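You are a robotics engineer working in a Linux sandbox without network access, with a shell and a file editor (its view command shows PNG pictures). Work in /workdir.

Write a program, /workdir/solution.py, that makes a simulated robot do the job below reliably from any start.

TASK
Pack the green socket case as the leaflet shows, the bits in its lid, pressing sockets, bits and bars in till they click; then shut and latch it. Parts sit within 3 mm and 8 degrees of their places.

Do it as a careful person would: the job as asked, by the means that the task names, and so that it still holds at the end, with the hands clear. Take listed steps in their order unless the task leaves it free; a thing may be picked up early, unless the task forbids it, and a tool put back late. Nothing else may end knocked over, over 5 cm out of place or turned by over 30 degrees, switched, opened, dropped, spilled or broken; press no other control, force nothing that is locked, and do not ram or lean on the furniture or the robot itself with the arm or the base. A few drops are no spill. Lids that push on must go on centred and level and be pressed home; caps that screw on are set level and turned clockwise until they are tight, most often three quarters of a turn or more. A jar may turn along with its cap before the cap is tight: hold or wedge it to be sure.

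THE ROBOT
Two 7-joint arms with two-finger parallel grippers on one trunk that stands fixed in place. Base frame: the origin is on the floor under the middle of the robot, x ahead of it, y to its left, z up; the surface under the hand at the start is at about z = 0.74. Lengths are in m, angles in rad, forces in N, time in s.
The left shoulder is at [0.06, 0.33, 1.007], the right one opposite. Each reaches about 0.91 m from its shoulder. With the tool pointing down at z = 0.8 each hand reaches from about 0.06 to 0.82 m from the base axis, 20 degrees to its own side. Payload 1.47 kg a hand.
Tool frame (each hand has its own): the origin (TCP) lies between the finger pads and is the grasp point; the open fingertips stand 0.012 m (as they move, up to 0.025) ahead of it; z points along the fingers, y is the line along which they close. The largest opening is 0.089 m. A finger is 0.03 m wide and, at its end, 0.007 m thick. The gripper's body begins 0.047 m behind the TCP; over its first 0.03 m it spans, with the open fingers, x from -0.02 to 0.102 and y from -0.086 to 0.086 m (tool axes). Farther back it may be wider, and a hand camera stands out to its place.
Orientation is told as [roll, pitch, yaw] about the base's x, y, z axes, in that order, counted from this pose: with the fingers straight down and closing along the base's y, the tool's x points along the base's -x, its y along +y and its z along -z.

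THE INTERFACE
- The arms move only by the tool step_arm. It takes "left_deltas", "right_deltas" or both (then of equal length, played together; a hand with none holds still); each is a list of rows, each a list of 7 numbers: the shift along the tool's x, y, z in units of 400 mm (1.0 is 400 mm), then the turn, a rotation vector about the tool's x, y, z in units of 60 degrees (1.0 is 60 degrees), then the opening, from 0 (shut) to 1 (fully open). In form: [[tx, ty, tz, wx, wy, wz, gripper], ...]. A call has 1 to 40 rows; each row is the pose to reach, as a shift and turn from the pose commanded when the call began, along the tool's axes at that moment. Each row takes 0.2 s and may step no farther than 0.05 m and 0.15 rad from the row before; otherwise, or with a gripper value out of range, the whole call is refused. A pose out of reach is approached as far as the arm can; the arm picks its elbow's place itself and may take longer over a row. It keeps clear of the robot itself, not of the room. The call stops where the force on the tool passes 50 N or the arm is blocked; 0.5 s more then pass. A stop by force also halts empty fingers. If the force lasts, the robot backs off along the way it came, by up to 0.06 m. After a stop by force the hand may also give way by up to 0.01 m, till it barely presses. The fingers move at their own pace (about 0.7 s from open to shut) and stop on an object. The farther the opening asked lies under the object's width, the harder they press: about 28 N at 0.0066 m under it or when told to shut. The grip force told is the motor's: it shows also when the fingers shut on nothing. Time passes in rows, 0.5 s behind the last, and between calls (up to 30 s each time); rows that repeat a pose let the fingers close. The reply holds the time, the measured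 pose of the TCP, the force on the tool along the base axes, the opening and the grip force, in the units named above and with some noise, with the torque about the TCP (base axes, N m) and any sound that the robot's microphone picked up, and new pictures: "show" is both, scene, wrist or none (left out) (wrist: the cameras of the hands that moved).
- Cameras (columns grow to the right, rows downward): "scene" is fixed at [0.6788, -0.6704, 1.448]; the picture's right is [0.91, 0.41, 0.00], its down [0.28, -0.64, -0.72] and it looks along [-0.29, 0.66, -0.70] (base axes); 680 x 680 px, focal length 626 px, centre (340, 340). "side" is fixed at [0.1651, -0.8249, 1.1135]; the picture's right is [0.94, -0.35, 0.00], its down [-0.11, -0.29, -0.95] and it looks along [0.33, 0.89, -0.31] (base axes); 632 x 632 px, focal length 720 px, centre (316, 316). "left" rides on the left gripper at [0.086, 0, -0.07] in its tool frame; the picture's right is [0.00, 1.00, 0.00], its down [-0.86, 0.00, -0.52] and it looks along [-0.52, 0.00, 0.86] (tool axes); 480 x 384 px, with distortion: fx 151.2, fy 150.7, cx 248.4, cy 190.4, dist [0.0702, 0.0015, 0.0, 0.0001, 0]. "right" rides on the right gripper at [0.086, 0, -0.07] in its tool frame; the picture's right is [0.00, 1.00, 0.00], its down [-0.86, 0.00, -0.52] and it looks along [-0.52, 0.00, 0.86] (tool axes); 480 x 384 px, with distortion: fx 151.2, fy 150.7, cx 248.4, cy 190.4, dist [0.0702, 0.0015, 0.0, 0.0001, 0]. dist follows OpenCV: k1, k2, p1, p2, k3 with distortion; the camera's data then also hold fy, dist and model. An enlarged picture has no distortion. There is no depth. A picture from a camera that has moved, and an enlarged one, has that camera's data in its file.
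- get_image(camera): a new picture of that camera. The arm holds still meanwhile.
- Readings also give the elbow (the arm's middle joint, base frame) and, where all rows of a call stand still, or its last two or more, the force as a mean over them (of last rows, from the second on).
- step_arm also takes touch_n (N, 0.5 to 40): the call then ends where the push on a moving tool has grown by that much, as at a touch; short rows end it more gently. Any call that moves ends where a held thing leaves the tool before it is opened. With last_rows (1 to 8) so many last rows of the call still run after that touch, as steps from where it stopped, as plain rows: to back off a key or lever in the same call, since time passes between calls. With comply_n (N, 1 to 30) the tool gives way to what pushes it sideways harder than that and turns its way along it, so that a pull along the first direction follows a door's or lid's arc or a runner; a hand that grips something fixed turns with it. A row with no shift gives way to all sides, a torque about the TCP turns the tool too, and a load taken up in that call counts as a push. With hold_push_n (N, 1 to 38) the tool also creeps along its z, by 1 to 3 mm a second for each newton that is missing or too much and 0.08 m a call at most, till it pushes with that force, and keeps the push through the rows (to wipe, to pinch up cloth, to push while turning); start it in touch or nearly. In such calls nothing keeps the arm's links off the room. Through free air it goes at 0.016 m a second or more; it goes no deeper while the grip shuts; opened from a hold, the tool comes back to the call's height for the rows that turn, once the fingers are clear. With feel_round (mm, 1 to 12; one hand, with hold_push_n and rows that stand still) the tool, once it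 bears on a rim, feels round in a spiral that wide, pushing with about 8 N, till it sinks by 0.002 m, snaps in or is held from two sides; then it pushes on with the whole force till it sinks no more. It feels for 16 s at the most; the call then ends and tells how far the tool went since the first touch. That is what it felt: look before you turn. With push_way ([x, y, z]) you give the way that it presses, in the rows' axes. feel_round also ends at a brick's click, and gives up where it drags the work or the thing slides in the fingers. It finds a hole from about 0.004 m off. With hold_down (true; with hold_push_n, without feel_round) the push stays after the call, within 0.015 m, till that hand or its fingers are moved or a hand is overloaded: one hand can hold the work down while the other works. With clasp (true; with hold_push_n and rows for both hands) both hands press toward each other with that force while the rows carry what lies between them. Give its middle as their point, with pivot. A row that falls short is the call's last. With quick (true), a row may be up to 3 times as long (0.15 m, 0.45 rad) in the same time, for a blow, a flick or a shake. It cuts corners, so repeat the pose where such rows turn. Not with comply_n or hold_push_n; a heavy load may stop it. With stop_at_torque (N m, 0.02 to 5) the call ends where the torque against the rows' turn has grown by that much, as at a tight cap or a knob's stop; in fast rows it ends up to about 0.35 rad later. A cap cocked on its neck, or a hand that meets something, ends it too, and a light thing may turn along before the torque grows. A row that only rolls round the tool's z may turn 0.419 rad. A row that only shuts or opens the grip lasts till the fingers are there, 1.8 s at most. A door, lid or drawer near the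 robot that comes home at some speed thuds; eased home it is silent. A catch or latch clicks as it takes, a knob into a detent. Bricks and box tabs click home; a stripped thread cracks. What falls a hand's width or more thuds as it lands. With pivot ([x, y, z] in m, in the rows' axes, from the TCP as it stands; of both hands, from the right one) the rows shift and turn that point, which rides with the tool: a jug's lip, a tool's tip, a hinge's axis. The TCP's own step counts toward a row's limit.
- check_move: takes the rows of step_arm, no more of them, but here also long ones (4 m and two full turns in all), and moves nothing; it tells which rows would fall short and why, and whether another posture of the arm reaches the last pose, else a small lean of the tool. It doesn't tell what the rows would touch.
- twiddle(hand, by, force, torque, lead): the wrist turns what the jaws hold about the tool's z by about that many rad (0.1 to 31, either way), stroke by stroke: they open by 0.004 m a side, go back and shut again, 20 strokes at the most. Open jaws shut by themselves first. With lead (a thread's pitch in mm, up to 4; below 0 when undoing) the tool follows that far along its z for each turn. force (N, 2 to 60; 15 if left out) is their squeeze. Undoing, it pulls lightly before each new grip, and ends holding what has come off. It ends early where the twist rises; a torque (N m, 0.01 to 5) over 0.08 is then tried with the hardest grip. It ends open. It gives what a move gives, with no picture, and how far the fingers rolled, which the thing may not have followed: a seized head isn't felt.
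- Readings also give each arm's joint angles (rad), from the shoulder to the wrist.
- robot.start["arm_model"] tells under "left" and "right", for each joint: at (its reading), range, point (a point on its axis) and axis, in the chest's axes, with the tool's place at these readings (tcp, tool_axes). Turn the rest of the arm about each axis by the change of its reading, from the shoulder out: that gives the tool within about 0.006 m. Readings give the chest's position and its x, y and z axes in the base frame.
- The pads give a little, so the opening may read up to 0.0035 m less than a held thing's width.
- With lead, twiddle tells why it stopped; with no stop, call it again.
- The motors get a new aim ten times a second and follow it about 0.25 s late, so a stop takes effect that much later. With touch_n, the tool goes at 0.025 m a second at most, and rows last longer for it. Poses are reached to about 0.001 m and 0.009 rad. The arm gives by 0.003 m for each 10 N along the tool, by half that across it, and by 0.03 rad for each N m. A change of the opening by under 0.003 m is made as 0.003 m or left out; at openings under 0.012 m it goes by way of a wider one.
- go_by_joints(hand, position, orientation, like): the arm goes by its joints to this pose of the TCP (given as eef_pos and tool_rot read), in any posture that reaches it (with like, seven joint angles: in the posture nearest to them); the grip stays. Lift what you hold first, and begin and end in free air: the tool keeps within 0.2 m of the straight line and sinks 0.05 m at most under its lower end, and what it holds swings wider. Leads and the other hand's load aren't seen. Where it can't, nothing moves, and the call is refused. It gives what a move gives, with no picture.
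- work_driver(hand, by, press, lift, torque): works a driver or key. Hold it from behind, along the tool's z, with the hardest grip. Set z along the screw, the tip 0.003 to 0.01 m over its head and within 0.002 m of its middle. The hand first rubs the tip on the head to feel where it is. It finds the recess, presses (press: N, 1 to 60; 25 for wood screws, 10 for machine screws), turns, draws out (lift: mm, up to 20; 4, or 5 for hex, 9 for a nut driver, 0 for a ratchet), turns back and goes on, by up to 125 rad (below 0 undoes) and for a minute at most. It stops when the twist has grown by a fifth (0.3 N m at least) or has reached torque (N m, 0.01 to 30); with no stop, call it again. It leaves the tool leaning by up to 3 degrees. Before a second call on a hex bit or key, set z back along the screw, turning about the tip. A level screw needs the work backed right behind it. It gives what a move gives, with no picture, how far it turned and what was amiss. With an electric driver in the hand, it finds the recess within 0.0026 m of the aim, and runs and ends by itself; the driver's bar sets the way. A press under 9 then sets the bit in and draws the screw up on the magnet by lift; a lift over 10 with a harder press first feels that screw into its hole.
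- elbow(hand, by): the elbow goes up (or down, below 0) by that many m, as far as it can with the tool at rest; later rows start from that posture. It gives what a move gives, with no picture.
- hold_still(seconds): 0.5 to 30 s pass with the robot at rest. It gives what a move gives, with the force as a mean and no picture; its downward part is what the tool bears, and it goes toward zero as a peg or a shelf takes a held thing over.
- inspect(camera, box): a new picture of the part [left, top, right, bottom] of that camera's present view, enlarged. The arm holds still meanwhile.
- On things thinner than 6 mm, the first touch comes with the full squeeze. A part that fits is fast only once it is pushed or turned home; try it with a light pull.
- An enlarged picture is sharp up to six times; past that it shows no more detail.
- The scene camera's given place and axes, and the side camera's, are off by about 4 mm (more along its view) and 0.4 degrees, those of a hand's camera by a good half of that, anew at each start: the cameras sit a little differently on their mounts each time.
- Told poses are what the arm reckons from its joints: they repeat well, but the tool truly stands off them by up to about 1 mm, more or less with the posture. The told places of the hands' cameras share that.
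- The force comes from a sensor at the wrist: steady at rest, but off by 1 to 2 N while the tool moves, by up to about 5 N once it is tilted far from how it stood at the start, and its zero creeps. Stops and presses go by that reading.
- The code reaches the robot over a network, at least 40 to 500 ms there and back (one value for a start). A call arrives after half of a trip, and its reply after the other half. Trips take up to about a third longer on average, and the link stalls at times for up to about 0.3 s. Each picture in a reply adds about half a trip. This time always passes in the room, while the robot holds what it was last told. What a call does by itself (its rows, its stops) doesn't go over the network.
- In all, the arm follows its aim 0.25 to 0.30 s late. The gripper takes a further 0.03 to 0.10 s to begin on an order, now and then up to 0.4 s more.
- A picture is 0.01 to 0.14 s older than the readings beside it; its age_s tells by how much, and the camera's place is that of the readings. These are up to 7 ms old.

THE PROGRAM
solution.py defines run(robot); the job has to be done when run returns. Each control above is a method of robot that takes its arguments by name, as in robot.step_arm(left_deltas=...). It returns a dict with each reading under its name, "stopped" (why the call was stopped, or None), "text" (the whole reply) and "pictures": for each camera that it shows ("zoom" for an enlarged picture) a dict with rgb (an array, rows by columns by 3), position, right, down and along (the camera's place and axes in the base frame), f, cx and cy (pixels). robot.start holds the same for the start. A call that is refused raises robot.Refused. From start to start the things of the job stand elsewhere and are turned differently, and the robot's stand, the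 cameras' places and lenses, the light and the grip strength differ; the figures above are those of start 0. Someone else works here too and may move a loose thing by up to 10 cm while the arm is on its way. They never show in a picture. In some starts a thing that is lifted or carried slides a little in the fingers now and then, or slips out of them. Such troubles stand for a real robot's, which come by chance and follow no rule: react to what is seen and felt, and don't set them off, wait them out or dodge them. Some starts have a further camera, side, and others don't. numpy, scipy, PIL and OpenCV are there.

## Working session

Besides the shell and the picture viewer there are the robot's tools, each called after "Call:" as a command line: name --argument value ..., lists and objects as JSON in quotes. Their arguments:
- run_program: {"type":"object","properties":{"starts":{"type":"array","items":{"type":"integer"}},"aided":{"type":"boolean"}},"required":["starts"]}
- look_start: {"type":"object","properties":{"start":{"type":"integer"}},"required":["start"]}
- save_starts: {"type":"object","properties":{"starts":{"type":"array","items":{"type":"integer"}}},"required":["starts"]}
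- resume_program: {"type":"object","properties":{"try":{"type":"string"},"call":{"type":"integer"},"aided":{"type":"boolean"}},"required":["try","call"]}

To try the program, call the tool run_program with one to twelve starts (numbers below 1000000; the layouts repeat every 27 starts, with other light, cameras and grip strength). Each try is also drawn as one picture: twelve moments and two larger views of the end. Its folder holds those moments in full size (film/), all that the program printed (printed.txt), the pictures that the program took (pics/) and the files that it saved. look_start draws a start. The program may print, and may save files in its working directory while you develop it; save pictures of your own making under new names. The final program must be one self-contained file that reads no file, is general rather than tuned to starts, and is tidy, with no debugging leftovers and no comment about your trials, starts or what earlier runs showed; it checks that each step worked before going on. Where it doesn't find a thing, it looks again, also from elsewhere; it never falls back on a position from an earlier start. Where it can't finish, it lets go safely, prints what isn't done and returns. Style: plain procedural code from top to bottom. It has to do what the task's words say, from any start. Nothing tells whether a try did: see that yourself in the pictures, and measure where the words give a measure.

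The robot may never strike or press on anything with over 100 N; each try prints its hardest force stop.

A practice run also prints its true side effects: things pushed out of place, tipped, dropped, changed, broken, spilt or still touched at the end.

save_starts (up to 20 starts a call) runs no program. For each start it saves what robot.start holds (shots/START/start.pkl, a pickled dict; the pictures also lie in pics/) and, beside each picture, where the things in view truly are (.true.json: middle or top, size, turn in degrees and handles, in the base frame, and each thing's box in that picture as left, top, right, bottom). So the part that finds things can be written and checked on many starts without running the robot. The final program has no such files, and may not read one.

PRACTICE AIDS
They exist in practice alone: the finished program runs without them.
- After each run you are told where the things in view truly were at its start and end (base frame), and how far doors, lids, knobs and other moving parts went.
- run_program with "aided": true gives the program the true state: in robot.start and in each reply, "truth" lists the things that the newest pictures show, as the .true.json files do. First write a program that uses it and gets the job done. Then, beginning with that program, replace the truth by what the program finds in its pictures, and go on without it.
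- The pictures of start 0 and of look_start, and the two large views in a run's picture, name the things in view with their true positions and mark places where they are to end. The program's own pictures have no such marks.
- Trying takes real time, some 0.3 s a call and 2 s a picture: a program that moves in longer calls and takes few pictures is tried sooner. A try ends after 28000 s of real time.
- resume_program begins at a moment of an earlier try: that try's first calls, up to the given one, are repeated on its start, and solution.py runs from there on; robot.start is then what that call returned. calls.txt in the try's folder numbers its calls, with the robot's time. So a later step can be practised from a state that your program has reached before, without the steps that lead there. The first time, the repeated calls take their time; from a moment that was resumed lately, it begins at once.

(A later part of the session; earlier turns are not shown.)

```bash
cd /workdir && cat src/45_finding.py src/55_looking.py
```

```text
# ---------------------------------------------------------------- finding things on the table

TABLE = 0.74
CELL = 2 * MM
GRID = np.dstack(np.meshgrid(np.arange(0.2, 0.98, CELL), np.arange(-0.72, 0.72, CELL), [TABLE], indexing="ij"))
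CASE_FLOOR = np.dstack(np.meshgrid(np.arange(-0.07, 0.227, CELL), np.arange(-0.13, 0.131, CELL), [0.005]))
# The bare bars mirror what they lie on, so less of their outline shows.
MIRROR_ALLOWANCE = 1.2


def from_above(view, image, height):
    """The image laid onto the grid at that height over the table."""
    pixels = np.float32(project(view, GRID + (0, 0, height))[0])
    return cv2.remap(np.float32(image), pixels, None, cv2.INTER_LINEAR)


def blobs(mask, closing, least_area, grid=GRID):
    """The grid points of each patch in the mask, the largest first; sizes in mm."""
    disc = cv2.getStructuringElement(cv2.MORPH_ELLIPSE, (int(closing * MM / CELL) | 1,) * 2)
    labels, _ = ndimage.label(cv2.morphologyEx(np.uint8(mask), cv2.MORPH_CLOSE, disc))
    areas = np.bincount(labels.ravel())[1:] * (CELL / MM) ** 2
    return [grid[labels == i + 1] for i in np.argsort(-areas) if areas[i] >= least_area]


def spots(views, name, hidden=(), height=0.012):
    """Where any of the views shows that layer."""
    shown = [layer(view, name) * clear_pixels(view, [*hidden, *finger_solids(view)]) for view in views]
    return np.any([from_above(view, image, height) > 127 for view, image in zip(views, shown)], axis=0)


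def mosaic(views):
    """One top view of the table, with the exposures evened out."""
    total, cover = np.zeros(GRID.shape, np.float32), np.full(GRID.shape[:2], 1e-6, np.float32)
    for view in views:
        colours = from_above(view, view["rgb"], 0)
        inside = from_above(view, clear_pixels(view, finger_solids(view)), 0) > 0.99
        common = inside & (cover > 0.5) & (colours.max(2) < 245) & (colours.min(2) > 15)
        gain = np.median(total[common, 1] / cover[common] / colours[common, 1]) if common.sum() > 50 else 1
        total += colours * (gain * inside)[..., None]
        cover += inside
    return {"rgb": total / cover[..., None], "layers": {}}


def find_room(views):
    """The cloth's corners, the wall's distance and the foot of the leaflet that leans on the wall."""
    top = mosaic(views)
    blue = layer(top, "cloth") > 127
    cloths = blobs(blue, 20, 8000)
    if not cloths:
        raise Setback("the table is not in view")
    low, high = np.percentile(np.vstack(cloths), [0.5, 99.5], axis=0)
    plain = np.float32(layer(top, "plain"))
    on_cloth = np.all((GRID >= low - 0.01) & (GRID <= high + 0.01), axis=2)
    beside = np.all((GRID >= low - (-0.05, 0.05, 0)) & (GRID <= high + 0.05), axis=2) & ~on_cloth
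    pale = (plain > 1.55 * np.median(plain[beside])) & (GRID[..., 0] > high[0] - 0.08)
    pale &= ~ndimage.binary_closing(blue & on_cloth, np.ones((11, 11)))
    behind = blobs(ndimage.binary_opening(pale, np.ones((3, 3))), 10, 5000)
    if not behind:
        raise Setback("the wall is not in view")
    behind = np.vstack(behind)
    ys = GRID[0, (GRID[0, :, 1] > low[1]) & (GRID[0, :, 1] < high[1]), 1]
    ends = np.array([behind[behind[:, 1] == y, 0].min(initial=GRID[-1, 0, 0]) for y in ys])
    wall = np.percentile(ends, 60) - 0.004
    near = ndimage.binary_opening(ndimage.binary_closing(ends < wall - 0.04, np.ones(41)), np.ones(25))
    leaflet = (np.percentile(ends[near], 12), ys[near].max()) if near.any() else None
    return {"cloth": (low, high), "wall": wall, "leaflet": leaflet}


def views_of(views, point, radius):
    """The views that show the place, grouped by where they were taken from; the nearest group first."""
    groups = {}
    for view in sorted(views, key=lambda view: norm(view["camera"][:3, 3] - point)):
        pixels = project(view, np.vstack([ring(point, radius), ring(point, radius / 3)]))[0]
        if np.all((pixels > 0) & (pixels < view["rgb"].shape[1::-1]), axis=1).mean() > 0.2:
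            eye = next((eye for eye in groups if norm(view["camera"][:3, 3] - eye) < 0.01), None)
            groups.setdefault(eye or tuple(view["camera"][:3, 3]), []).append(view)
    return list(groups.values())


def find_case(job, views, hidden=()):
    """The pose of the open case, from two of its coloured labels or discs that lie the right way apart; or None."""
    prints = [(colour, (109.7, y)) for colour, y in zip(BITS[:-1], BIT_CLIPS)]
    prints += [(colour, (47, y)) for (_, colour, _), y in zip(SOCKETS[:-1], PEGS)]
    seen = {colour: [points.mean(0)[:2] for points in blobs(spots(views, colour, hidden, 0.005), 8, 120)[:8]]
            for colour, _ in prints}
    matches = [(np.multiply(place, MM), point) for colour, place in prints for point in seen[colour]]
    guesses = [shift(*p, TABLE) @ turn(z=heading(q - p) - heading(b - a)) @ shift(*-a)
               for (a, p), (b, q) in itertools.combinations(matches, 2)
               if norm(b - a) > 0.02 and abs(norm(q - p) - norm(b - a)) < 0.005]
    guesses.sort(key=lambda guess: -sum(norm(apply(guess, (*a, 0))[:2] - p) < 0.007 for a, p in matches))
    for group in views_of(views, apply(guesses[0], (0.1, 0, 0)), 0.1) if guesses else ():
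        pose, score = fit(group, case_model(job["parts"]), guesses[:12], (3, 3, 0, 0, 0, 1.5),
                          hidden=[*hidden, *finger_solids(group[0])])
        log("case score %.2f" % score)  #dev
        if score > 0.42:
            return pose
    return None


def find_shut_case(views):
    """The pose of the shut case, from its lid and the label on it; or None."""
    for points in blobs(spots(views, "shell", height=0.054), 20, 15000)[:1]:
        corners = cv2.boxPoints(cv2.minAreaRect(np.float32(points[:, :2] / MM))) * MM
        short = min(corners[1] - corners[0], corners[2] - corners[1], key=norm)
        guess = shift(*corners.mean(0), TABLE) @ turn(z=heading(short * np.sign(short[0])))
        group = views_of(views, guess[:3, 3], 0.08)[0]
        pose, score = fit(group, shut_case_model(), [guess] * 12, (6, 6, 0, 0, 0, 2), hidden=finger_solids(group[0]),
                          share=0.5)
        log("shut case", fmt(pose[:3, 3]), "%.1f deg score %.2f" % (heading(pose[:, 0]) / DEG, score))  #dev
        if score > 0.4:
            return pose
    return None


def resting_poses(part, point, doubt):
    """Groups of poses in which the part lies or stands on the table, with its colour that near to the point."""
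    yaws = np.arange(0, 360, 20 if part["length"] < 0.07 else 10) * DEG
    lying = [shift(*point[:2], TABLE) @ turn(z=yaw) @ shift(along - colour_offset(part)) @ part["rest"]
             for yaw in yaws for along in np.linspace(-doubt, doubt, round(doubt / 0.009) + 1)]
    standing = [[shift(*point[:2], TABLE + part["length"] / 2) @ turn(y=way * DEG)] * 8
                for way in (90, -90) if part["kind"] == "socket"]
    return [lying, *standing]


def slid_along(part, pose):
    """The lying part moved along itself, and turned end for end."""
    level = pose @ inverse(part["rest"])
    return [level @ shift(along) @ turn(z=yaw) @ part["rest"]
            for along in np.linspace(-0.25, 0.25, 9) * part["length"] for yaw in (0, np.pi)]


def fits_on_table(job, views, part, point):
    hidden = [solid for view in views for solid in finger_solids(view)]
    behind_case = any(may_hide(job["case"], view, point) for view in views)
    tucked_in = behind_case and off_case(job["case"], point) < 0.04
    hidden += case_solids(job["case"]) if behind_case else []
    doubt = 0 if part["colour"] != "white" else 0.4 * part["length"] if tucked_in else 0.008
    options = {"spread": (4, 4, 0, 0, 0, 7), "hidden": hidden, "share": 0.5 if tucked_in else 0.8}
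    fits = [fit(views, part["model"], poses, **options) for poses in resting_poses(part, point, doubt)]
    if part["kind"] == "bar" and fits[0][1] > 0.25:
        fits.append(fit(views, part["model"], slid_along(part, fits[0][0]), **options))
    return fits


def fits_aloft(views, part, point):
    """Fits of a part that rests at an unknown height and slope."""
    slope = min(0.016 / part["length"], 25 * DEG)
    options = {"spread": (5, 5, 4, 0.5 * slope / DEG, 0.5 * slope / DEG, 8), "rounds": 16, "share": 0.7,
               "hidden": [solid for view in views for solid in finger_solids(view)]}
    lying, *standing = resting_poses(part, point, 0.2 * part["length"])
    fits = [fit(views, part["model"], shift(z=0.009) @ poses, **options) for poses in [lying, *standing]]
    rough = fits[0][0]
    to_eye = unit(np.mean([view["camera"] - rough for view in views], axis=0)[:3, 3])
    nearer = [shift(*to_eye * (TABLE + part["rest"][2, 3] + height - rough[2, 3])) @ rough @ turn(y=way * slope)
              for height, way in [(0.006, 0), *itertools.product((0.014, 0.024), (-1, 0, 1))]]
    guesses = [guess for pose in nearer for guess in slid_along(part, pose)]
    return [*fits, fit(views, part["model"], guesses, **options)] if fits[0][1] > 0.25 else fits


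def fit_loose(job, views, part, point):
    """The best pose of a part with its colour near the point, on the table or on the case, and its agreement."""
    solid = case_blocks(job["case"])[3:9] + part_blocks([each for each in job["parts"] if each is not part])
    outside, allowance = off_case(job["case"], point), MIRROR_ALLOWANCE if part["kind"] == "bar" else 1

    def best(fits):
        possible = [found for found in fits if distance_to(solid, part_balls(part, found[0])[:, :3]).min() > 0.001]
        return max(possible, key=lambda found: found[1], default=(shift(*point), 0))

    pose, score = best(fits_on_table(job, views, part, point) if outside > -0.005 else [])
    if outside < part["length"] / 4 and score * allowance < 0.55:
        aloft, better = best(fits_aloft(views, part, point))
        pose, score = (aloft, better) if better > score + 0.05 else (pose, score)
    return pose, score * allowance


def colour_offset(part):
    """How far ahead of a part's middle the patch lies by which it is noticed."""
    return 0.0 if part["colour"] == "white" else {"socket": 0.004, "bit": -0.008, "ratchet": 0.014}[part["kind"]]


def colour_spot(part):
    return apply(part["pose"], (colour_offset(part), 0, 0))


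def middles(mask, closing, least_area, grid=GRID):
    return [(points.min(0) + points.max(0)) / 2 for points in blobs(mask, closing, least_area, grid)]


def floor_brightness(job, views):
    """For each point of the case's floor and each colour, by how much it is seen brighter than the bare floor."""
    seated = [part_solid(part, part["pose"], 2.5) for part in job["parts"] if part["seated"]]
    brightest = np.zeros(CASE_FLOOR.shape, np.float32)
    for view in views:
        pixels = np.float32(project(view, apply(job["case"], CASE_FLOOR))[0])
        clear = clear_pixels(view, seated + case_walls(job["case"]) + finger_solids(view))
        shown = cv2.remap(np.float32(clear), pixels, None, cv2.INTER_LINEAR) > 0.99
        if shown.sum() > 1000:
            colours = np.log(cv2.remap(cv2.GaussianBlur(view["rgb"], (0, 0), 2.5), pixels, None, cv2.INTER_LINEAR) + 15.0)
            brightest = np.maximum(brightest, (colours - np.percentile(colours[shown], 35, axis=0)) * shown[..., None])
    return brightest


def strays_in_case(job, views):
    """The places where the floor of the case is much brighter than when it was first seen."""
    brightness = floor_brightness(job, views)
    odd = (brightness - job.setdefault("empty floor", brightness)).max(2) > 0.35
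    places = middles(ndimage.binary_opening(odd, np.ones((3, 3))), 10, 70, CASE_FLOOR)
    return [apply(job["case"], place) for place in places]


def match_parts(job, views, parts, places):
    """Share the places out among the parts so that they match best, and give those that match their poses."""
    scores, poses = np.full((len(parts), min(len(places), 18)), 0.45), {}
    for i, j in np.ndindex(*scores.shape):
        for group in views_of(views, places[j], parts[i]["length"] / 2)[:2]:
            pose, score = fit_loose(job, group, parts[i], places[j])
            score -= 0.1 * sum(norm(pose[:3, 3] - place) < 0.02 for place in parts[i]["not at"])
            if score > scores[i, j]:
                scores[i, j], poses[i, j] = score, pose
    for i, j in zip(*optimize.linear_sum_assignment(-(scores - 0.45) ** 2)):
        parts[i]["pose"] = poses.get((i, j))
    parts and log("match", *["%s %s" % (p["name"], fmt(np.where(s > .45, s, 0), 100, 0)) for p, s in zip(parts, scores)])  #dev


def missing(job, colour=None):
    return [part for part in job["parts"] if part["pose"] is None and colour in (None, part["colour"])]


def merged(places, more):
    """The places, and those of the further ones that lie apart from them."""
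    for place in more:
        places = places if any(norm((place - each)[:2]) < 0.018 for each in places) else [*places, place]
    return places


def find_parts(job, views):
    """Find the loose parts: on the table by their colours, then anywhere by their shapes, last in the case by colour."""
    room, shell = job["room"], case_solids(job["case"])
    last_seen = {part["name"]: colour_spot(part) for part in job["parts"] if part["pose"] is not None}
    for part in job["parts"]:
        part["pose"] = part["pose"] if part["seated"] else None
    low, high = room["cloth"]
    table = (GRID[..., 0] > low[0] - 0.04) & (GRID[..., 0] < room["wall"] - 0.005)
    if room["leaflet"]:
        table &= (GRID[..., 0] < room["leaflet"][0] - 0.014) | (GRID[..., 1] > room["leaflet"][1] + 0.02)
    undecided = []
    for colour in HUES:
        parts = missing(job, colour)
        places = middles(spots(views, colour, shell + known_solids(job)) & table, 8, 60) if parts else []
        match_parts(job, views, parts, places)
        if missing(job, colour):
            undecided += [colour_spot(part) for part in parts if part["pose"] is not None]
            for part in parts:
                part["pose"] = None
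    table &= ~ndimage.binary_dilation(ndimage.binary_opening(spots(views, "floor"), iterations=5), iterations=5)
    table &= GRID[..., 0] < room["wall"] - 0.02
    clear_of_edges = table & np.all((GRID > low - (0.008, 0.18, 1)) & (GRID < high + 0.18), axis=2)
    likely = merged(undecided, [last_seen[part["name"]] for part in missing(job) if part["name"] in last_seen])
    likely = merged(likely, strays_in_case(job, views))
    for region, thinnest, places in [(clear_of_edges, 2, likely), (table, 3, [])]:
        if missing(job):
            mask = ndimage.binary_closing(spots(views, "busy", shell + known_solids(job)) & region, iterations=2)
            mask = ndimage.binary_opening(ndimage.binary_fill_holes(mask), iterations=thinnest)
            match_parts(job, views, missing(job), merged(places, middles(mask, 4, 220)))
    inside = np.all(np.abs(apply(inverse(job["case"]), GRID) - (0.078, 0, 0)) < (0.153, 0.136, 1), axis=2)
    for part in [part for part in missing(job) if part["kind"] != "bar"]:
        hidden = known_solids(job) + (case_walls(job["case"]) if part["colour"] == "green" else [])
        mask = ndimage.binary_opening(spots(views, part["colour"], hidden, 0.02) & inside)
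        match_parts(job, views, [part], middles(mask, 6, 40))


# ---------------------------------------------------------------- looking

def calibrate(job, hand):
    """Find how the camera sits on its mount from where it sees the fingers."""
    arm = job[hand]
    view = photograph(job, hand, apply(arm["pose"], box_corners((-16, -42, 0), (16, 42, 28))))
    fingers, score = fit([view], finger_model(view["width"]), [view["tool"]] * 8, (3, 3, 3, 0, 0, 0), view["tool"])
    if score > 0.55:
        arm["mount errors"].append(arm["mount_error"] - (inverse(view["tool"]) @ fingers)[:3, 3])
        arm["mount_error"] = np.mean(arm["mount errors"], axis=0)
    log("calibrate", hand, fmt(arm["mount_error"]), "%.2f" % score)  #dev


def place_case(job, pose):
    job["case"] = pose
    for part in job["parts"]:
        if part["seated"]:
            part["pose"] = pose @ part["seat"]


def camera_over(arm, point, height, yaw):
    """The pose of the tool, that high over the table, that has the camera straight over the point."""
    tool = tool_pose((0, 0, TABLE + height), yaw, (0, 10 * DEG))
    return shift(*(point[:2] - (tool @ arm["mount"])[:2, 3])) @ tool


def look_round(job):
    """Pictures of the whole table, from other places each time."""
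    aside = [(0, 0), (0.05, -0.05), (-0.06, 0.04)][job["surveys"] % 3]
    job["surveys"] += 1
    views = []
    for hand in HANDS:
        arm, side = job[hand], side_of(hand)
        park(job, other(hand))
        for y in (0.14 * side, 0.42 * side):
            fly(job, hand, camera_over(arm, (0.52 + aside[0], y + side * aside[1]), 0.28, side * 90 * DEG), 0.06)
            for tile in itertools.product((0.33, 0.55, 0.77), (y - 0.07, y + 0.07), [TABLE]):
                views.append(photograph(job, hand, tile + box_corners((-125, -85, 0), (125, 85, 0))))
            before = arm["mount_error"]
            calibrate(job, hand)
            for view in views[-6:]:
                view["camera"][:3, 3] += view["tool"][:3, :3] @ (arm["mount_error"] - before)
    return views


def look_behind_lid(job):
    """Pictures of the strip of table that the open lid hides from the front."""
    hand, case = hand_by_case(job), job["case"]
    stations = [[camera_over(job[hand], apply(case, (x, 0, 0)), 0.16, yaw * DEG * side_of(hand))]
                for x in np.arange(0.28, 0.1, -0.02) for yaw in (135, 90, 170)]
    fly(job, hand, first_easy(job, hand, stations)[0], 0.06)
    return [photograph(job, hand, ring(apply(case, (0.25, y, 0)), 0.09)) for y in (0.07, -0.07)]


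def survey(job):
    """Look over the whole table and find the case and the loose parts."""
    views = look_round(job)
    if "room" not in job:
        job["room"] = find_room(views)
    case = find_case(job, views)
    job["shut"] = case is None
    if case is None and all(part["seated"] for part in job["parts"]):
        case = find_shut_case(views)
    if case is None:
        raise Setback("the case is not in view")
    place_case(job, case)
    if not job["shut"]:
        views += look_behind_lid(job)
        dump(job, "survey", views=views, truth=job["robot"].truth)  #dev
        find_parts(job, views)
    job["stale"] = False
    log("survey", fmt(case[:3, 3]), [part["name"] for part in job["parts"] if part["pose"] is None])  #dev


def held_solids(arm):
    return [part_solid(arm["part"], arm["pose"] @ arm["hold"], 3)] if arm["part"] else []


def measure_case(job, hand, spot, points):
    """Fit the open case round a spot of it to a picture of those of its points; tells whether it fits."""
    view = photograph(job, hand, apply(job["case"], points))
    model = placed(case_model(job["parts"]), inverse(shift(*spot)))
    hinge = apply(job["case"], box_corners((70, -136, 5), (86, 136, 27)))
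    hidden = [hinge, *held_solids(job[hand]), *finger_solids(view)]
    guess = shift(z=TABLE - job["case"][2, 3]) @ job["case"] @ shift(*spot)
    pose, score = fit([view], model, [guess] * 4, (2, 2, 0.7, 0, 0, 0.7), hidden=hidden, rounds=10)
    log("case", fmt((pose - guess)[:3, 3]), "%.1f deg %.2f" % (rotation_vector(pose @ inverse(guess))[2] / DEG, score))  #dev
    dump(job, "case", view=view, name="case", pose=pose @ shift(*-np.asarray(spot)), score=score, hidden=hidden)  #dev
    if score > 0.46:
        place_case(job, pose @ inverse(shift(*spot)))
    return score > 0.46


def track_case(job, hand, spot, radius):
    """Measure the open case anew: close by, failing that as a whole, failing that after a search."""
    close_by = np.vstack([ring(spot, radius), ring((0.1, spot[1], 0), 0.025)])
    whole = ring((0.08, 0.5 * spot[1], 0), 0.15)
    if measure_case(job, hand, spot, close_by) or measure_case(job, hand, spot, whole):
        return
    job["stale"] = True
    around = [photograph(job, hand, ring(point, 0.13)) for point in ring(apply(job["case"], (0.1, 0, 0)), 0.11, 4)]
    found = find_case(job, around, held_solids(job[hand]))
    if found is not None:
        place_case(job, found)
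    if found is None or not measure_case(job, hand, spot, whole):
        raise Setback("the case is not where it was")


def shows_other_colour(job, view, part, pose):
    """Whether the band at that pose clearly has the colour of another part of about the same shape."""
    model = part["model"]
    on_band = model[(model[:, 10] == LAYERS.index(part["colour"])) & (model[:, 11] > 0)]
    points, _, shown, _ = aspect(view, clear_pixels(view, finger_solids(view)), on_band, pose[None])
    if shown.sum() < 8:
        return False
    pixels = pixel_index(view, project(view, apply(pose, points[shown]))[0])
    hue, saturation, _ = np.float32(layer(view, "hsv").reshape(-1, 3)[pixels]).T
    off = {name: np.where(saturation > 0.25, np.abs((hue - middle + 180) % 360 - 180), 180)
           for name, (middle, _, _) in HUES.items()}
    off["white"] = np.full(len(hue), 25 if part["colour"] == "white" or saturation.max() < 0.2 else 180)
    alike = [each for each in job["parts"]
             if each["kind"] == part["kind"] and abs(each["width"] - part["width"]) < 4 * MM]
    return any(np.mean(off[each["colour"]] + 10 < np.minimum(off[part["colour"]], 45)) > 0.35 for each in alike)


def viewpoints(job, hand, part):
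    """From where the hand, which is over a loose part, looks at it: from two places if it is aloft or seen end on."""
    arm, pose = job[hand], part["pose"]
    over = arm["aim"]
    if is_aloft(part, pose):
        above = camera_over(arm, pose[:3, 3], 0.11, yaw_and_lean(over)[0])
        centres = [shift(*share * (over - above)[:2, 3]) @ above for share in (0, 0.3, 0.6, 1)]
        return first_easy(job, hand, [[each @ shift(y=0.035), each @ shift(y=-0.035)] for each in centres])
    if abs(unit((over @ arm["mount"] - pose)[:3, 3]) @ pose[:3, 0]) > np.cos(20 * DEG):
        return first_easy(job, hand, [[over, over @ shift(y=aside)] for aside in (0.06, -0.06)])
    return []


def sight_part(job, hand, part):
    """Measure a loose part anew from close by, and the case too if it lies on that."""
    around, over = part_solid(part, part["pose"], 22), job[hand]["aim"]
    views = []
    for tool in viewpoints(job, hand, part):
        glide(job, hand, tool)
        views.append(photograph(job, hand, around))
    if off_case(job["case"], part["pose"][:3, 3]) < 0:
        spot = apply(inverse(job["case"]), part["pose"][:3, 3]) * (1, 1, 0)
        measure_case(job, hand, spot, ring(spot, 0.08))
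    if views:
        glide(job, hand, over)
    else:
        views = [photograph(job, hand, around)]
    pose, score = fit_loose(job, views, part, colour_spot(part))
    log("sight", part["name"], fmt((pose - part["pose"])[:3, 3]), "%.1f deg %.2f" % (skew(pose, part["pose"]) / DEG, score))  #dev
    dump(job, "sight", view=views[0], views=views[1:], name=part["name"], pose=pose, score=score, guess=part["pose"], case=job["case"], truth=job["robot"].truth)  #dev
    if score < 0.47 or shows_other_colour(job, views[-1], part, pose):
        part["not at"].append(part["pose"][:3, 3])
        part["pose"] = None
        raise Setback(f"the {part['name']} is not where it was")
    part["pose"] = pose


def sight_held(job, hand):
    """Measure how the part sits between the fingers."""
    arm = job[hand]
    part = arm["part"]
    view = photograph(job, hand, part_solid(part, arm["pose"] @ arm["hold"], 10))
    hidden = finger_solids(view) if part["kind"] in ("bar", "ratchet") else ()
    model = part["model"][part["model"][:, 11] > 0] if part["kind"] == "bar" else part["model"]
    guess = view["tool"] @ arm["hold"]
    pose, score = fit([view], model, [guess] * 4, (1.5, 0.3, 0.3, 0.3, 1, 1), view["tool"], hidden)
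    if gap(pose, guess)[0] > 1.5 * MM or score < 0.6:
        slid, better = fit([view], model, [guess] * 24, (4, 0.3, 4, 0.3, 8, 1), view["tool"], hidden, 16)
        if better > score + 0.04:
            pose, score = slid, better
    log("held", part["name"], fmt((inverse(view["tool"]) @ pose - arm["hold"])[:3, 3]), "%.1f deg %.2f" % (skew(pose, guess) / DEG, score))  #dev
    dump(job, "held", view=view, name=part["name"], pose=pose, score=score)  #dev
    if score < 0.4:
        raise Setback(f"the {part['name']} does not sit in the fingers as it should")
    arm["hold"] = inverse(view["tool"]) @ pose
```

```bash
cd /workdir && cat src/50_clear.py src/60_planning.py
```

```text
# ---------------------------------------------------------------- keeping clear

TRAVEL_HEIGHT = TABLE + 0.095


def gripper_balls(opening):
    """The gripper as balls: x, y, z and radius in the tool's frame."""
    tip, half = tip_reach(opening) / MM, opening / MM / 2
    outline = [(x, tip) for x in range(-12, 13, 6)] + [(x, tip - back) for x in (-16, 16) for back in (3, 11, 20, 30)]
    balls = [(x, half + y, z, 0) for x, z in outline for y in (0, 6.2)]
    balls += [(x, half + 13, tip - back, 0) for x in (-8, 0, 8) for back in (9, 19, 30)]
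    balls += [(0, half + 18, tip - 48, 15), (0, 36 + 0.72 * half, -45, 20), (4, 25, -75, 32), (88, 10, -80, 15),
              (100, 10, -84, 15)]
    balls += [(x, -y, z, radius) for x, y, z, radius in balls]
    balls += [(0, 0, -125, 50), (-40, 0, -100, 22), (55, 0, -105, 18), (0, 0, -185, 50), (0, 0, -250, 65)]
    return np.array(balls) * MM


def part_balls(part, hold):
    radius = part["width"] / 2
    end = part["length"] / 2 - 0.7 * radius
    axis = np.linspace((-end, 0, 0), (end, 0, 0), int(end / 0.006) + 2)
    return np.hstack([apply(hold, axis), np.full((len(axis), 1), radius)])


def block(pose, low, high, is_round=False):
    """A box, or a cylinder along x, between two corners in mm."""
    low, high = np.multiply(low, MM), np.multiply(high, MM)
    return inverse(pose @ shift(*(low + high) / 2)), (high - low) / 2, is_round


def room_blocks(job):
    room = job["room"]
    blocks = [block(shift(room["wall"], 0, TABLE), (0, -2000, 0), (300, 2000, 2000))]
    if room["leaflet"]:
        foot = shift(*room["leaflet"], TABLE)
        blocks.append(block(foot @ turn(y=15 * DEG), (-3, -600, -50), (200, 8, 380)))
    for hand in HANDS:
        shoulder = apply(job[hand]["chest"], job[hand]["model"]["point"][0])
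        blocks.append(block(shift(*shoulder[:2], TABLE), (-70, -70, 0), (70, 70, 200)))
    return blocks


def case_blocks(case):
    """The latch flap, the walls and floors, the pegs, and the clips for bars, ratchet and bits."""
    boxes = [((232, -23, 0), (263, 23, 36)), ((232, -95, 0), (239, 95, 27)), ((-79, -23, 0), (-75, 23, 16)),
             ((-75, -136, 0), (-69, 136, 27)), ((69, -136, 0), (87, 136, 29)), ((225, -136, 0), (232, 136, 27)),
             ((-75, 130, 0), (232, 136, 27)), ((-75, -136, 0), (232, -130, 27)), ((-75, -136, 0), (232, 136, 4)),
             ((-66, 61, 0), (-28, 99, 14)), ((-61, -97.5, 0), (-33, -87.5, 19))]
    boxes += [((42.5, y - 4.5, 0), (51.5, y + 4.5, 14)) for y in PEGS]
    boxes += [((-14, y - 5, 0), (8, y + 5, 19)) for y in (112.5, -9, -55, -100.5)]
    boxes += [((127, y - 12, 0), (139, y + 12, 20)) for y in BIT_CLIPS]
    return [block(case, low, high) for low, high in boxes]


def part_blocks(parts):
    halves = [np.array([part["length"], part["width"], part["width"]]) / MM / 2 for part in parts]
    return [block(part["pose"], -half, half, True) for part, half in zip(parts, halves) if part["pose"] is not None]


def obstacles(job, without=None):
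    others = [part for part in job["parts"] if part is not without]
    return room_blocks(job) + case_blocks(job["case"]) + part_blocks(others)


def distance_to(blocks, points):
    nearest = np.full(points.shape[:-1], 1.0)
    for to_block, half, is_round in blocks:
        local = np.abs(apply(to_block, points))
        if is_round:
            local[..., 1], local[..., 2] = np.hypot(local[..., 1], local[..., 2]), 0
        outside = local - half
        nearest = np.minimum(nearest, norm(np.maximum(outside, 0)) + np.minimum(outside.max(-1), 0))
    return nearest


def clearance(blocks, poses, balls):
    """For each tool pose, the least room round the balls. The table's height is well known, so its room counts more."""
    points = balls[:, :3] @ poses[:, :3, :3].transpose(0, 2, 1) + poses[:, None, :3, 3]
    over_table = 4 * (points[..., 2] - balls[:, 3] - TABLE)
    return np.minimum(distance_to(blocks, points) - balls[:, 3], over_table).min(1)


def raised(poses, height=TRAVEL_HEIGHT):
    poses = np.array(poses)
    poses[..., 2, 3] = np.maximum(poses[..., 2, 3], height)
    return poses


def reach(job, hand, poses):
    """The joints' slack at the poses and at travel height over them."""
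    joints, error, _ = easy_postures(job[hand], np.concatenate([poses, raised(poses)]))
    return slack(job[hand], joints, error).reshape(2, -1).min(0)


def strain(room, joint_slack, least_room):
    """The cost of poses with that much room and slack."""
    cost = 0.25 * np.maximum(6 - room / MM, 0) ** 1.5 + 25 * np.maximum(0.45 - joint_slack, 0) ** 2
    return np.where((room > least_room) & (joint_slack > 0.05), cost, np.inf)


def first_easy(job, hand, options):
    """Of several groups of tool poses in free air, the first with room and reach to spare, or else the easiest."""
    blocks, balls = room_blocks(job), gripper_balls(job[hand]["opening"])
    return max(np.array(options),
               key=lambda tools: min(10 * clearance(blocks, tools, balls).min(), reach(job, hand, tools).min(), 0.2))


def route(job, hand, goal, balls):
    """Rows from where the hand is to the goal, at travel height and clear of the wall and the leaflet."""
    arm = job[hand]
    start, end = raised(arm["aim"]), raised(goal)
    drawn_in = [shift(min(job["room"]["wall"] - 0.33 - pose[0, 3], 0)) @ pose for pose in (start, end)]
    roomy = [moved_to(pose, (0.42, 0.22 * side_of(hand), pose[2, 3] + 0.03)) for pose in (start, end)]
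    options = []
    for (a, b), winding in itertools.product([(start, end), drawn_in, roomy], (0, 1, -1)):
        stages = [(arm["aim"], start, 0), (start, a, 0), (a, b, winding), (b, end, 0)]
        rows = [row for one, other, turns in stages if max(gap(one, other)) > 1e-4
                for row in line(one, other, 0.03, turns)] or [end]
        joints, error, _ = easy_postures(arm, np.array(rows))
        wrist = np.abs(np.diff([arm["joints"][6], *joints[:, 6]])).max()
        merit = min(slack(arm, joints, error).min(), 10 * clearance(room_blocks(job), np.array(rows), balls).min())
        options.append((merit - (wrist > 3), rows))
        if options[-1][0] > 0.05:
            break
    return max(options, key=lambda option: option[0])[1]


def swing(job, hand, goal):
    """Take the empty hand over the goal by its joints, into an easy posture, if the way is free."""
    arm = job[hand]
    height = TRAVEL_HEIGHT + 0.03
    goal = raised(goal, height)
    joints = easy_postures(arm, goal[None])[0][0]
    if gap(arm["aim"], goal)[0] < 0.15 and np.abs(joints - arm["joints"])[:6].max() < 0.5:
        return
    if arm["aim"][2, 3] < height:
        play(job, hand, line(arm["aim"], raised(arm["aim"], height)))
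    way = forward(arm, np.linspace(arm["joints"], joints, 16))[0]
    if "room" in job and clearance(room_blocks(job), way, gripper_balls(arm["opening"])).min() < 0.015:
        return
    angles = Rotation.from_matrix((goal @ DOWN)[:3, :3]).as_euler("xyz")
    try:
        reply = job["robot"].go_by_joints(hand=hand, position=goal[:3, 3].tolist(), orientation=angles.tolist(),
                                          like=joints.tolist())
    except job["robot"].Refused as refusal:
        log("refused", refusal)  #dev
        return
    note_readings(job, reply)
    listen(job, reply)
    arm["aim"] = arm["pose"] if reply["stopped"] else goal
    log_move(job, hand, reply, 0, {})  #dev


def follow(job, hand, poses, opening=None):
    stopped = play(job, hand, poses, opening)
    if stopped:
        raise Setback(f"the {hand} hand was stopped: {stopped}")


def glide(job, hand, goal, opening=None, pace=0.03):
    """A straight move through free air."""
    follow(job, hand, line(job[hand]["aim"], goal, pace), opening)


def travel(job, hand, goal, opening=None):
    """Bring the hand, and what it holds, to travel height over the goal."""
    arm = job[hand]
    balls = gripper_balls(arm["opening"])
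    if arm["part"]:
        balls = np.vstack([balls, part_balls(arm["part"], arm["hold"])])
    else:
        swing(job, hand, goal)
    arm["parked"] = False
    follow(job, hand, route(job, hand, goal, balls), opening)


def settle(job, hand, goal):
    """Go to the goal and take out what the arm stands off it."""
    arm = job[hand]
    glide(job, hand, goal, pace=0.015)
    for _ in range(3):
        if norm((goal - arm["pose"])[:2, 3]) < 0.7 * MM:
            break
        arm["aim"] = moved_to(goal, (0.6 * goal + 0.4 * arm["pose"])[:3, 3])
        glide(job, hand, goal)


def feel(job, hand, goal, force):
    """Go slowly toward the goal; tells whether something was touched."""
    return bool(play(job, hand, line(job[hand]["aim"], goal, 0.003), touch_n=force))


def side_of(hand):
    return 1 if hand == "left" else -1


def other(hand):
    return HANDS[1 - HANDS.index(hand)]


def hand_by_case(job):
    """The hand on the side where the case stands, with the other one out of the way."""
    hand = "left" if job["case"][1, 3] > 0 else "right"
    park(job, other(hand))
    return hand


def park(job, hand):
    if not job[hand]["parked"]:
        goal = tool_pose((0.3, 0.5 * side_of(hand), TABLE + 0.29), 2.3 * side_of(hand))
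        fly(job, hand, goal)
        job[hand]["parked"] = True


def fly(job, hand, goal, opening=None):
    """Bring the empty hand to a pose high over the table."""
    if "room" in job:
        travel(job, hand, goal, opening)
    else:
        swing(job, hand, goal)
        glide(job, hand, goal, opening)
    job[hand]["parked"] = False


# ---------------------------------------------------------------- choosing grips and stops on the way

def skew(a, b):
    """The angle between the axes of two poses of a part."""
    return np.arccos(np.clip(a[:3, 0] @ b[:3, 0], -1, 1))


def carried(tool, part_pose, goal):
    """The tool's pose after the least turn and the shift that bring the part from its pose to the goal."""
    axis = unit(np.cross(part_pose[:3, 0], goal[:3, 0]))
    return shift(*goal[:3, 3]) @ turn(*axis * skew(part_pose, goal)) @ shift(*-part_pose[:3, 3]) @ tool


def grip_styles(part, pose):
    """Ways to take the part: yaws, roll and lean, where on the part (along, up) and on the pad (x, behind the tip),
    the width between the pads, and a cost, which is 0 for the grip that can seat it. In mm and degrees."""
    kind, width, length, both_ways = part["kind"], part["width"] / MM, part["length"] / MM, (0, 180)
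    if is_upright(pose):
        all_round = range(0, 360, 15)
        return [(all_round, 0, lean, 0, 6, x, back, width, cost) for lean, x, back, cost in
                [(0, 0, 1, 0 if pose[2, 0] > 0 else 0.1), (25, -4, 3, 0.5), (-25, 4, 3, 0.5),
                 (55, 6.5, 3.5, 1), (-35, -8.5, 3.5, 1)]]
    if kind == "ratchet":
        return [(both_ways, roll, lean, along, -4, x, 4 if roll else 6.5, 13, cost) for roll, lean, along, x, cost in
                [(0, 0, -10, 0, 0), (0, 0, -30, 0, 1), (0, 25, -14, -8, 1), (0, -25, -14, 8, 1),
                 (12, 0, -10, 0, 1.2), (-12, 0, -10, 0, 1.2)]]
    if kind == "bar":
        width, places = 12, (-6, -25, 15) if length > 100 else (5,)
    else:
        places = (1.5, -9, -20, -28) if kind == "bit" else (0, 6, -6, 12, -12, 20, -20)
    styles = [(both_ways, roll, 0, along, 0, 0, 3.5 if roll else 5 - (kind == "bar"), width,
               0 if kind != "socket" and along == places[0] and not roll else 0.1 + abs(along) / 30 + abs(roll) / 12)
              for along in places for roll in (0, 11, -11)]
    places = {"socket": (0, 6, -6), "bit": (-10, -17), "bar": places}[kind]
    styles += [(both_ways, roll, lean, along, 0, x, 3.5 - (kind == "bar") - bool(roll), width, 0.3 + abs(roll) / 8)
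               for along in places for roll in (0, 11, -11)
               for lean, x in [(20, -7), (-20, 7), (35, -7), (-35, 6.5), (55, -8.5)]]
    if length < 80:
        styles += [((90, 270), 0, lean, 0, 0, x, back, length, 1.5) for lean, x, back in
                   [(0, 0, 5), (0, 10, 5), (0, -10, 5), (25, -10, 4), (-25, 10, 4), (45, -10, 4)]]
    if is_aloft(part, pose):
        styles += [(yaws, roll, lean, along, up, x, back, width, cost + up / 4)
                   for yaws, roll, lean, along, _, x, back, width, cost in styles
                   for up in ((3, 6) if kind == "socket" and yaws != both_ways else (back - 2,)) if up > 1]
    return styles


def usable_grips(job, part, pose, least_room):
    """The grips on the part at that pose for which there is room and reach, the easiest first."""
    axis = UP if is_upright(pose) else pose[:3, 0]
    level = shift(*pose[:3, 3]) @ (np.eye(4) if axis is UP else turn(z=heading(axis)) @ turn(y=-np.arcsin(axis[2])))
    grips = []
    for yaws, roll, lean, along, up, x, back, width, cost in grip_styles(part, pose):
        pad = shift(-x * MM, 0, back * MM - tip_reach(width * MM))
        grips += [{"tool": level @ tool_pose((along * MM, 0, up * MM), yaw * DEG, (roll * DEG, 0)) @ turn(y=lean * DEG) @ pad,
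                   "width": width * MM, "seats": cost == 0, "tips": abs(lean) > 30 and not roll, "cost": cost}
                  for yaw in yaws]
    tools, widths = np.array([grip["tool"] for grip in grips]), np.array([grip["width"] for grip in grips])
    blocks, margins, room = obstacles(job, part), (6 * MM, 2.5 * MM), np.zeros((2, len(grips)))
    for width, (i, margin) in itertools.product(set(widths), enumerate(margins)):
        room[i, widths == width] = np.minimum(clearance(blocks, tools[widths == width], gripper_balls(width + 2 * margin)), margin)
    failures = [sum(gap(tool, failed)[0] < 0.006 and gap(tool, failed)[1] < 0.3 for failed in part["failed grips"])
                for tool in tools]
    askew = np.abs(tools[:, :3, 1] @ pose[:3, 0]) * is_upright(pose)
    usable = []
    for hand in HANDS:
        costs = strain(room.max(0), reach(job, hand, tools), least_room) + 1.5 * np.square(failures) + 10 * askew
        usable += [{**grip, "hand": hand, "opening": grip["width"] + 2 * margins[rooms.argmax()], "room": rooms.max(),
                    "cost": grip["cost"] + cost} for grip, rooms, cost in zip(grips, room.T, costs) if cost < 12]
    return sorted(usable, key=lambda grip: grip["cost"])


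def seating_tools(job, part, tool, pose):
    """The tool poses with which a part, taken at that pose, may go into its seat."""
    seat, yaw = job["case"] @ part["seat"], heading(job["case"][:, 0])
    if part["kind"] == "socket":
        turns = [turn(z=yaw + way * 90 * DEG - yaw_and_lean(tool)[0]) for way in (1, -1)]
    else:
        turns = [turn(z=heading(seat[:, 0]) - heading(pose[:, 0]))]
    return [carried(change @ tool, change @ pose, seat) for change in turns]


def free_spots(job, part, pose):
    """Places on the cloth where the part can be put down, the handiest first."""
    low, high = job["room"]["cloth"]
    points = GRID[::8, ::8].reshape(-1, 3) + 0.01 * UP
    points = points[np.all((points > low + (0.05, 0.03, -1)) & (points < high - (0.03, 0.03, -1)), axis=1)]
    room = distance_to(obstacles(job, part), points)
    way = norm(points - pose[:3, 3]) + 1.5 * norm(points - (job["case"] @ part["seat"])[:3, 3])
    chosen = []
    for i in np.argsort(way - 6 * np.minimum(room, 0.07)):
        if room[i] > 0.03 and all(norm(points[i] - point) > 0.055 for point in chosen):
            chosen.append(points[i])
    return chosen[:16]


def ways_to_put_down(job, part, pose, grips, least_room):
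    """Grips together with a pose of the tool that puts the part down elsewhere, the easiest first."""
    blocks, places, ways = obstacles(job, part), free_spots(job, part, pose), []
    for hand, tip in itertools.product(HANDS, (0, 90, -90) if part["kind"] == "socket" else (0,)):
        fitting = 0
        for grip in grips:
            if grip["hand"] != hand or (tip and not grip["tips"]) or fitting == 2 or not places:
                continue
            tipping = turn(*grip["tool"][:3, 1] * tip * DEG)
            tool, tipped = tipping @ grip["tool"], tipping @ pose
            rest = turn(z=heading(tipped[:, 0])) @ part["rest"]
            if is_upright(tipped):
                rest = shift(z=part["length"] / 2) @ turn(y=-np.sign(tipped[2, 0]) * 90 * DEG)
            tool, balls = carried(tool, tipped, rest), gripper_balls(grip["opening"])
            if clearance([], shift(z=TABLE)[None] @ tool, balls)[0] < 0.003 or (tip and tipped[2, 0] < pose[2, 0] + 0.5):
                continue
            fitting += 1
            moves = np.array([shift(*place[:2], TABLE) @ turn(z=yaw * DEG) for place in places for yaw in range(0, 360, 30)])
            room = np.minimum(clearance(blocks, moves @ tool, balls),
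                              clearance(blocks, shift(z=0.008) @ moves @ rest, part_balls(part, np.eye(4))) - 0.008)
            costs = strain(room, reach(job, hand, moves @ tool), max(least_room, 0.002))
            costs += 0.06 * (np.arange(len(moves)) // 12) + 0.15 * norm(rotation_vector(moves))
            ways += [{**grip, "goal": move @ tool, "rest": move @ rest, "cost": grip["cost"] + cost}
                     for move, cost in zip(moves, costs) if cost < 12]
    return sorted(ways, key=lambda way: way["cost"])


def best_way(job, part, pose, stops, least_room):
    """The first move of the easiest way to seat the part with that many stops on the table, or None."""
    turns_needed = round(1 - pose[2, 0]) if part["kind"] == "socket" else 0
    grips = usable_grips(job, part, pose, least_room) if stops >= turns_needed else []
    if stops == 0:
        ways = []
        for hand in HANDS:
            direct = [{**grip, "goal": goal, "rest": None} for grip in grips if grip["seats"] and grip["hand"] == hand
                      for goal in seating_tools(job, part, grip["tool"], pose)]
            if direct:
                costs = strain(np.ones(1), reach(job, hand, np.array([way["goal"] for way in direct])), 0)
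                ways += [{**way, "cost": way["cost"] + cost + 0.15 * gap(way["tool"], way["goal"])[1]}
                         for way, cost in zip(direct, costs) if cost < 12]
        return min(ways, key=lambda way: way["cost"], default=None)
    best, tried = None, []
    for way in ways_to_put_down(job, part, pose, grips, least_room):
        if len(tried) > 40 or (best and way["cost"] + 3 * stops + 0.6 > best["cost"]):
            break
        rest = way["rest"]
        if part["kind"] == "socket" and round(1 - rest[2, 0]) >= stops:
            continue
        if all(gap(rest, before)[0] > 0.01 or skew(rest, before) > 1.2 for before in tried):
            tried.append(rest)
            onward = best_way(job, part, rest, stops - 1, least_room)
            if onward and (not best or way["cost"] + onward["cost"] + 3 < best["cost"]):
                best = {**way, "cost": way["cost"] + onward["cost"] + 3}
            tried += [rest] * (0 if stops == 1 else 8 if not onward else 20)
    return best


def next_move(job, part):
    """The grip, the hand and the goal of the part's next move."""
    for least_room in (0.7 * MM, -2.5 * MM):
        best = None
        for stops in range(4):
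            if best and best["cost"] < 3 * stops + 0.8:
                break
            way = best_way(job, part, part["pose"], stops, least_room)
            if way and (not best or way["cost"] < best["cost"]):
                best = way
        if best:
            return best
    raise Setback(f"there is no way to take the {part['name']}")
```

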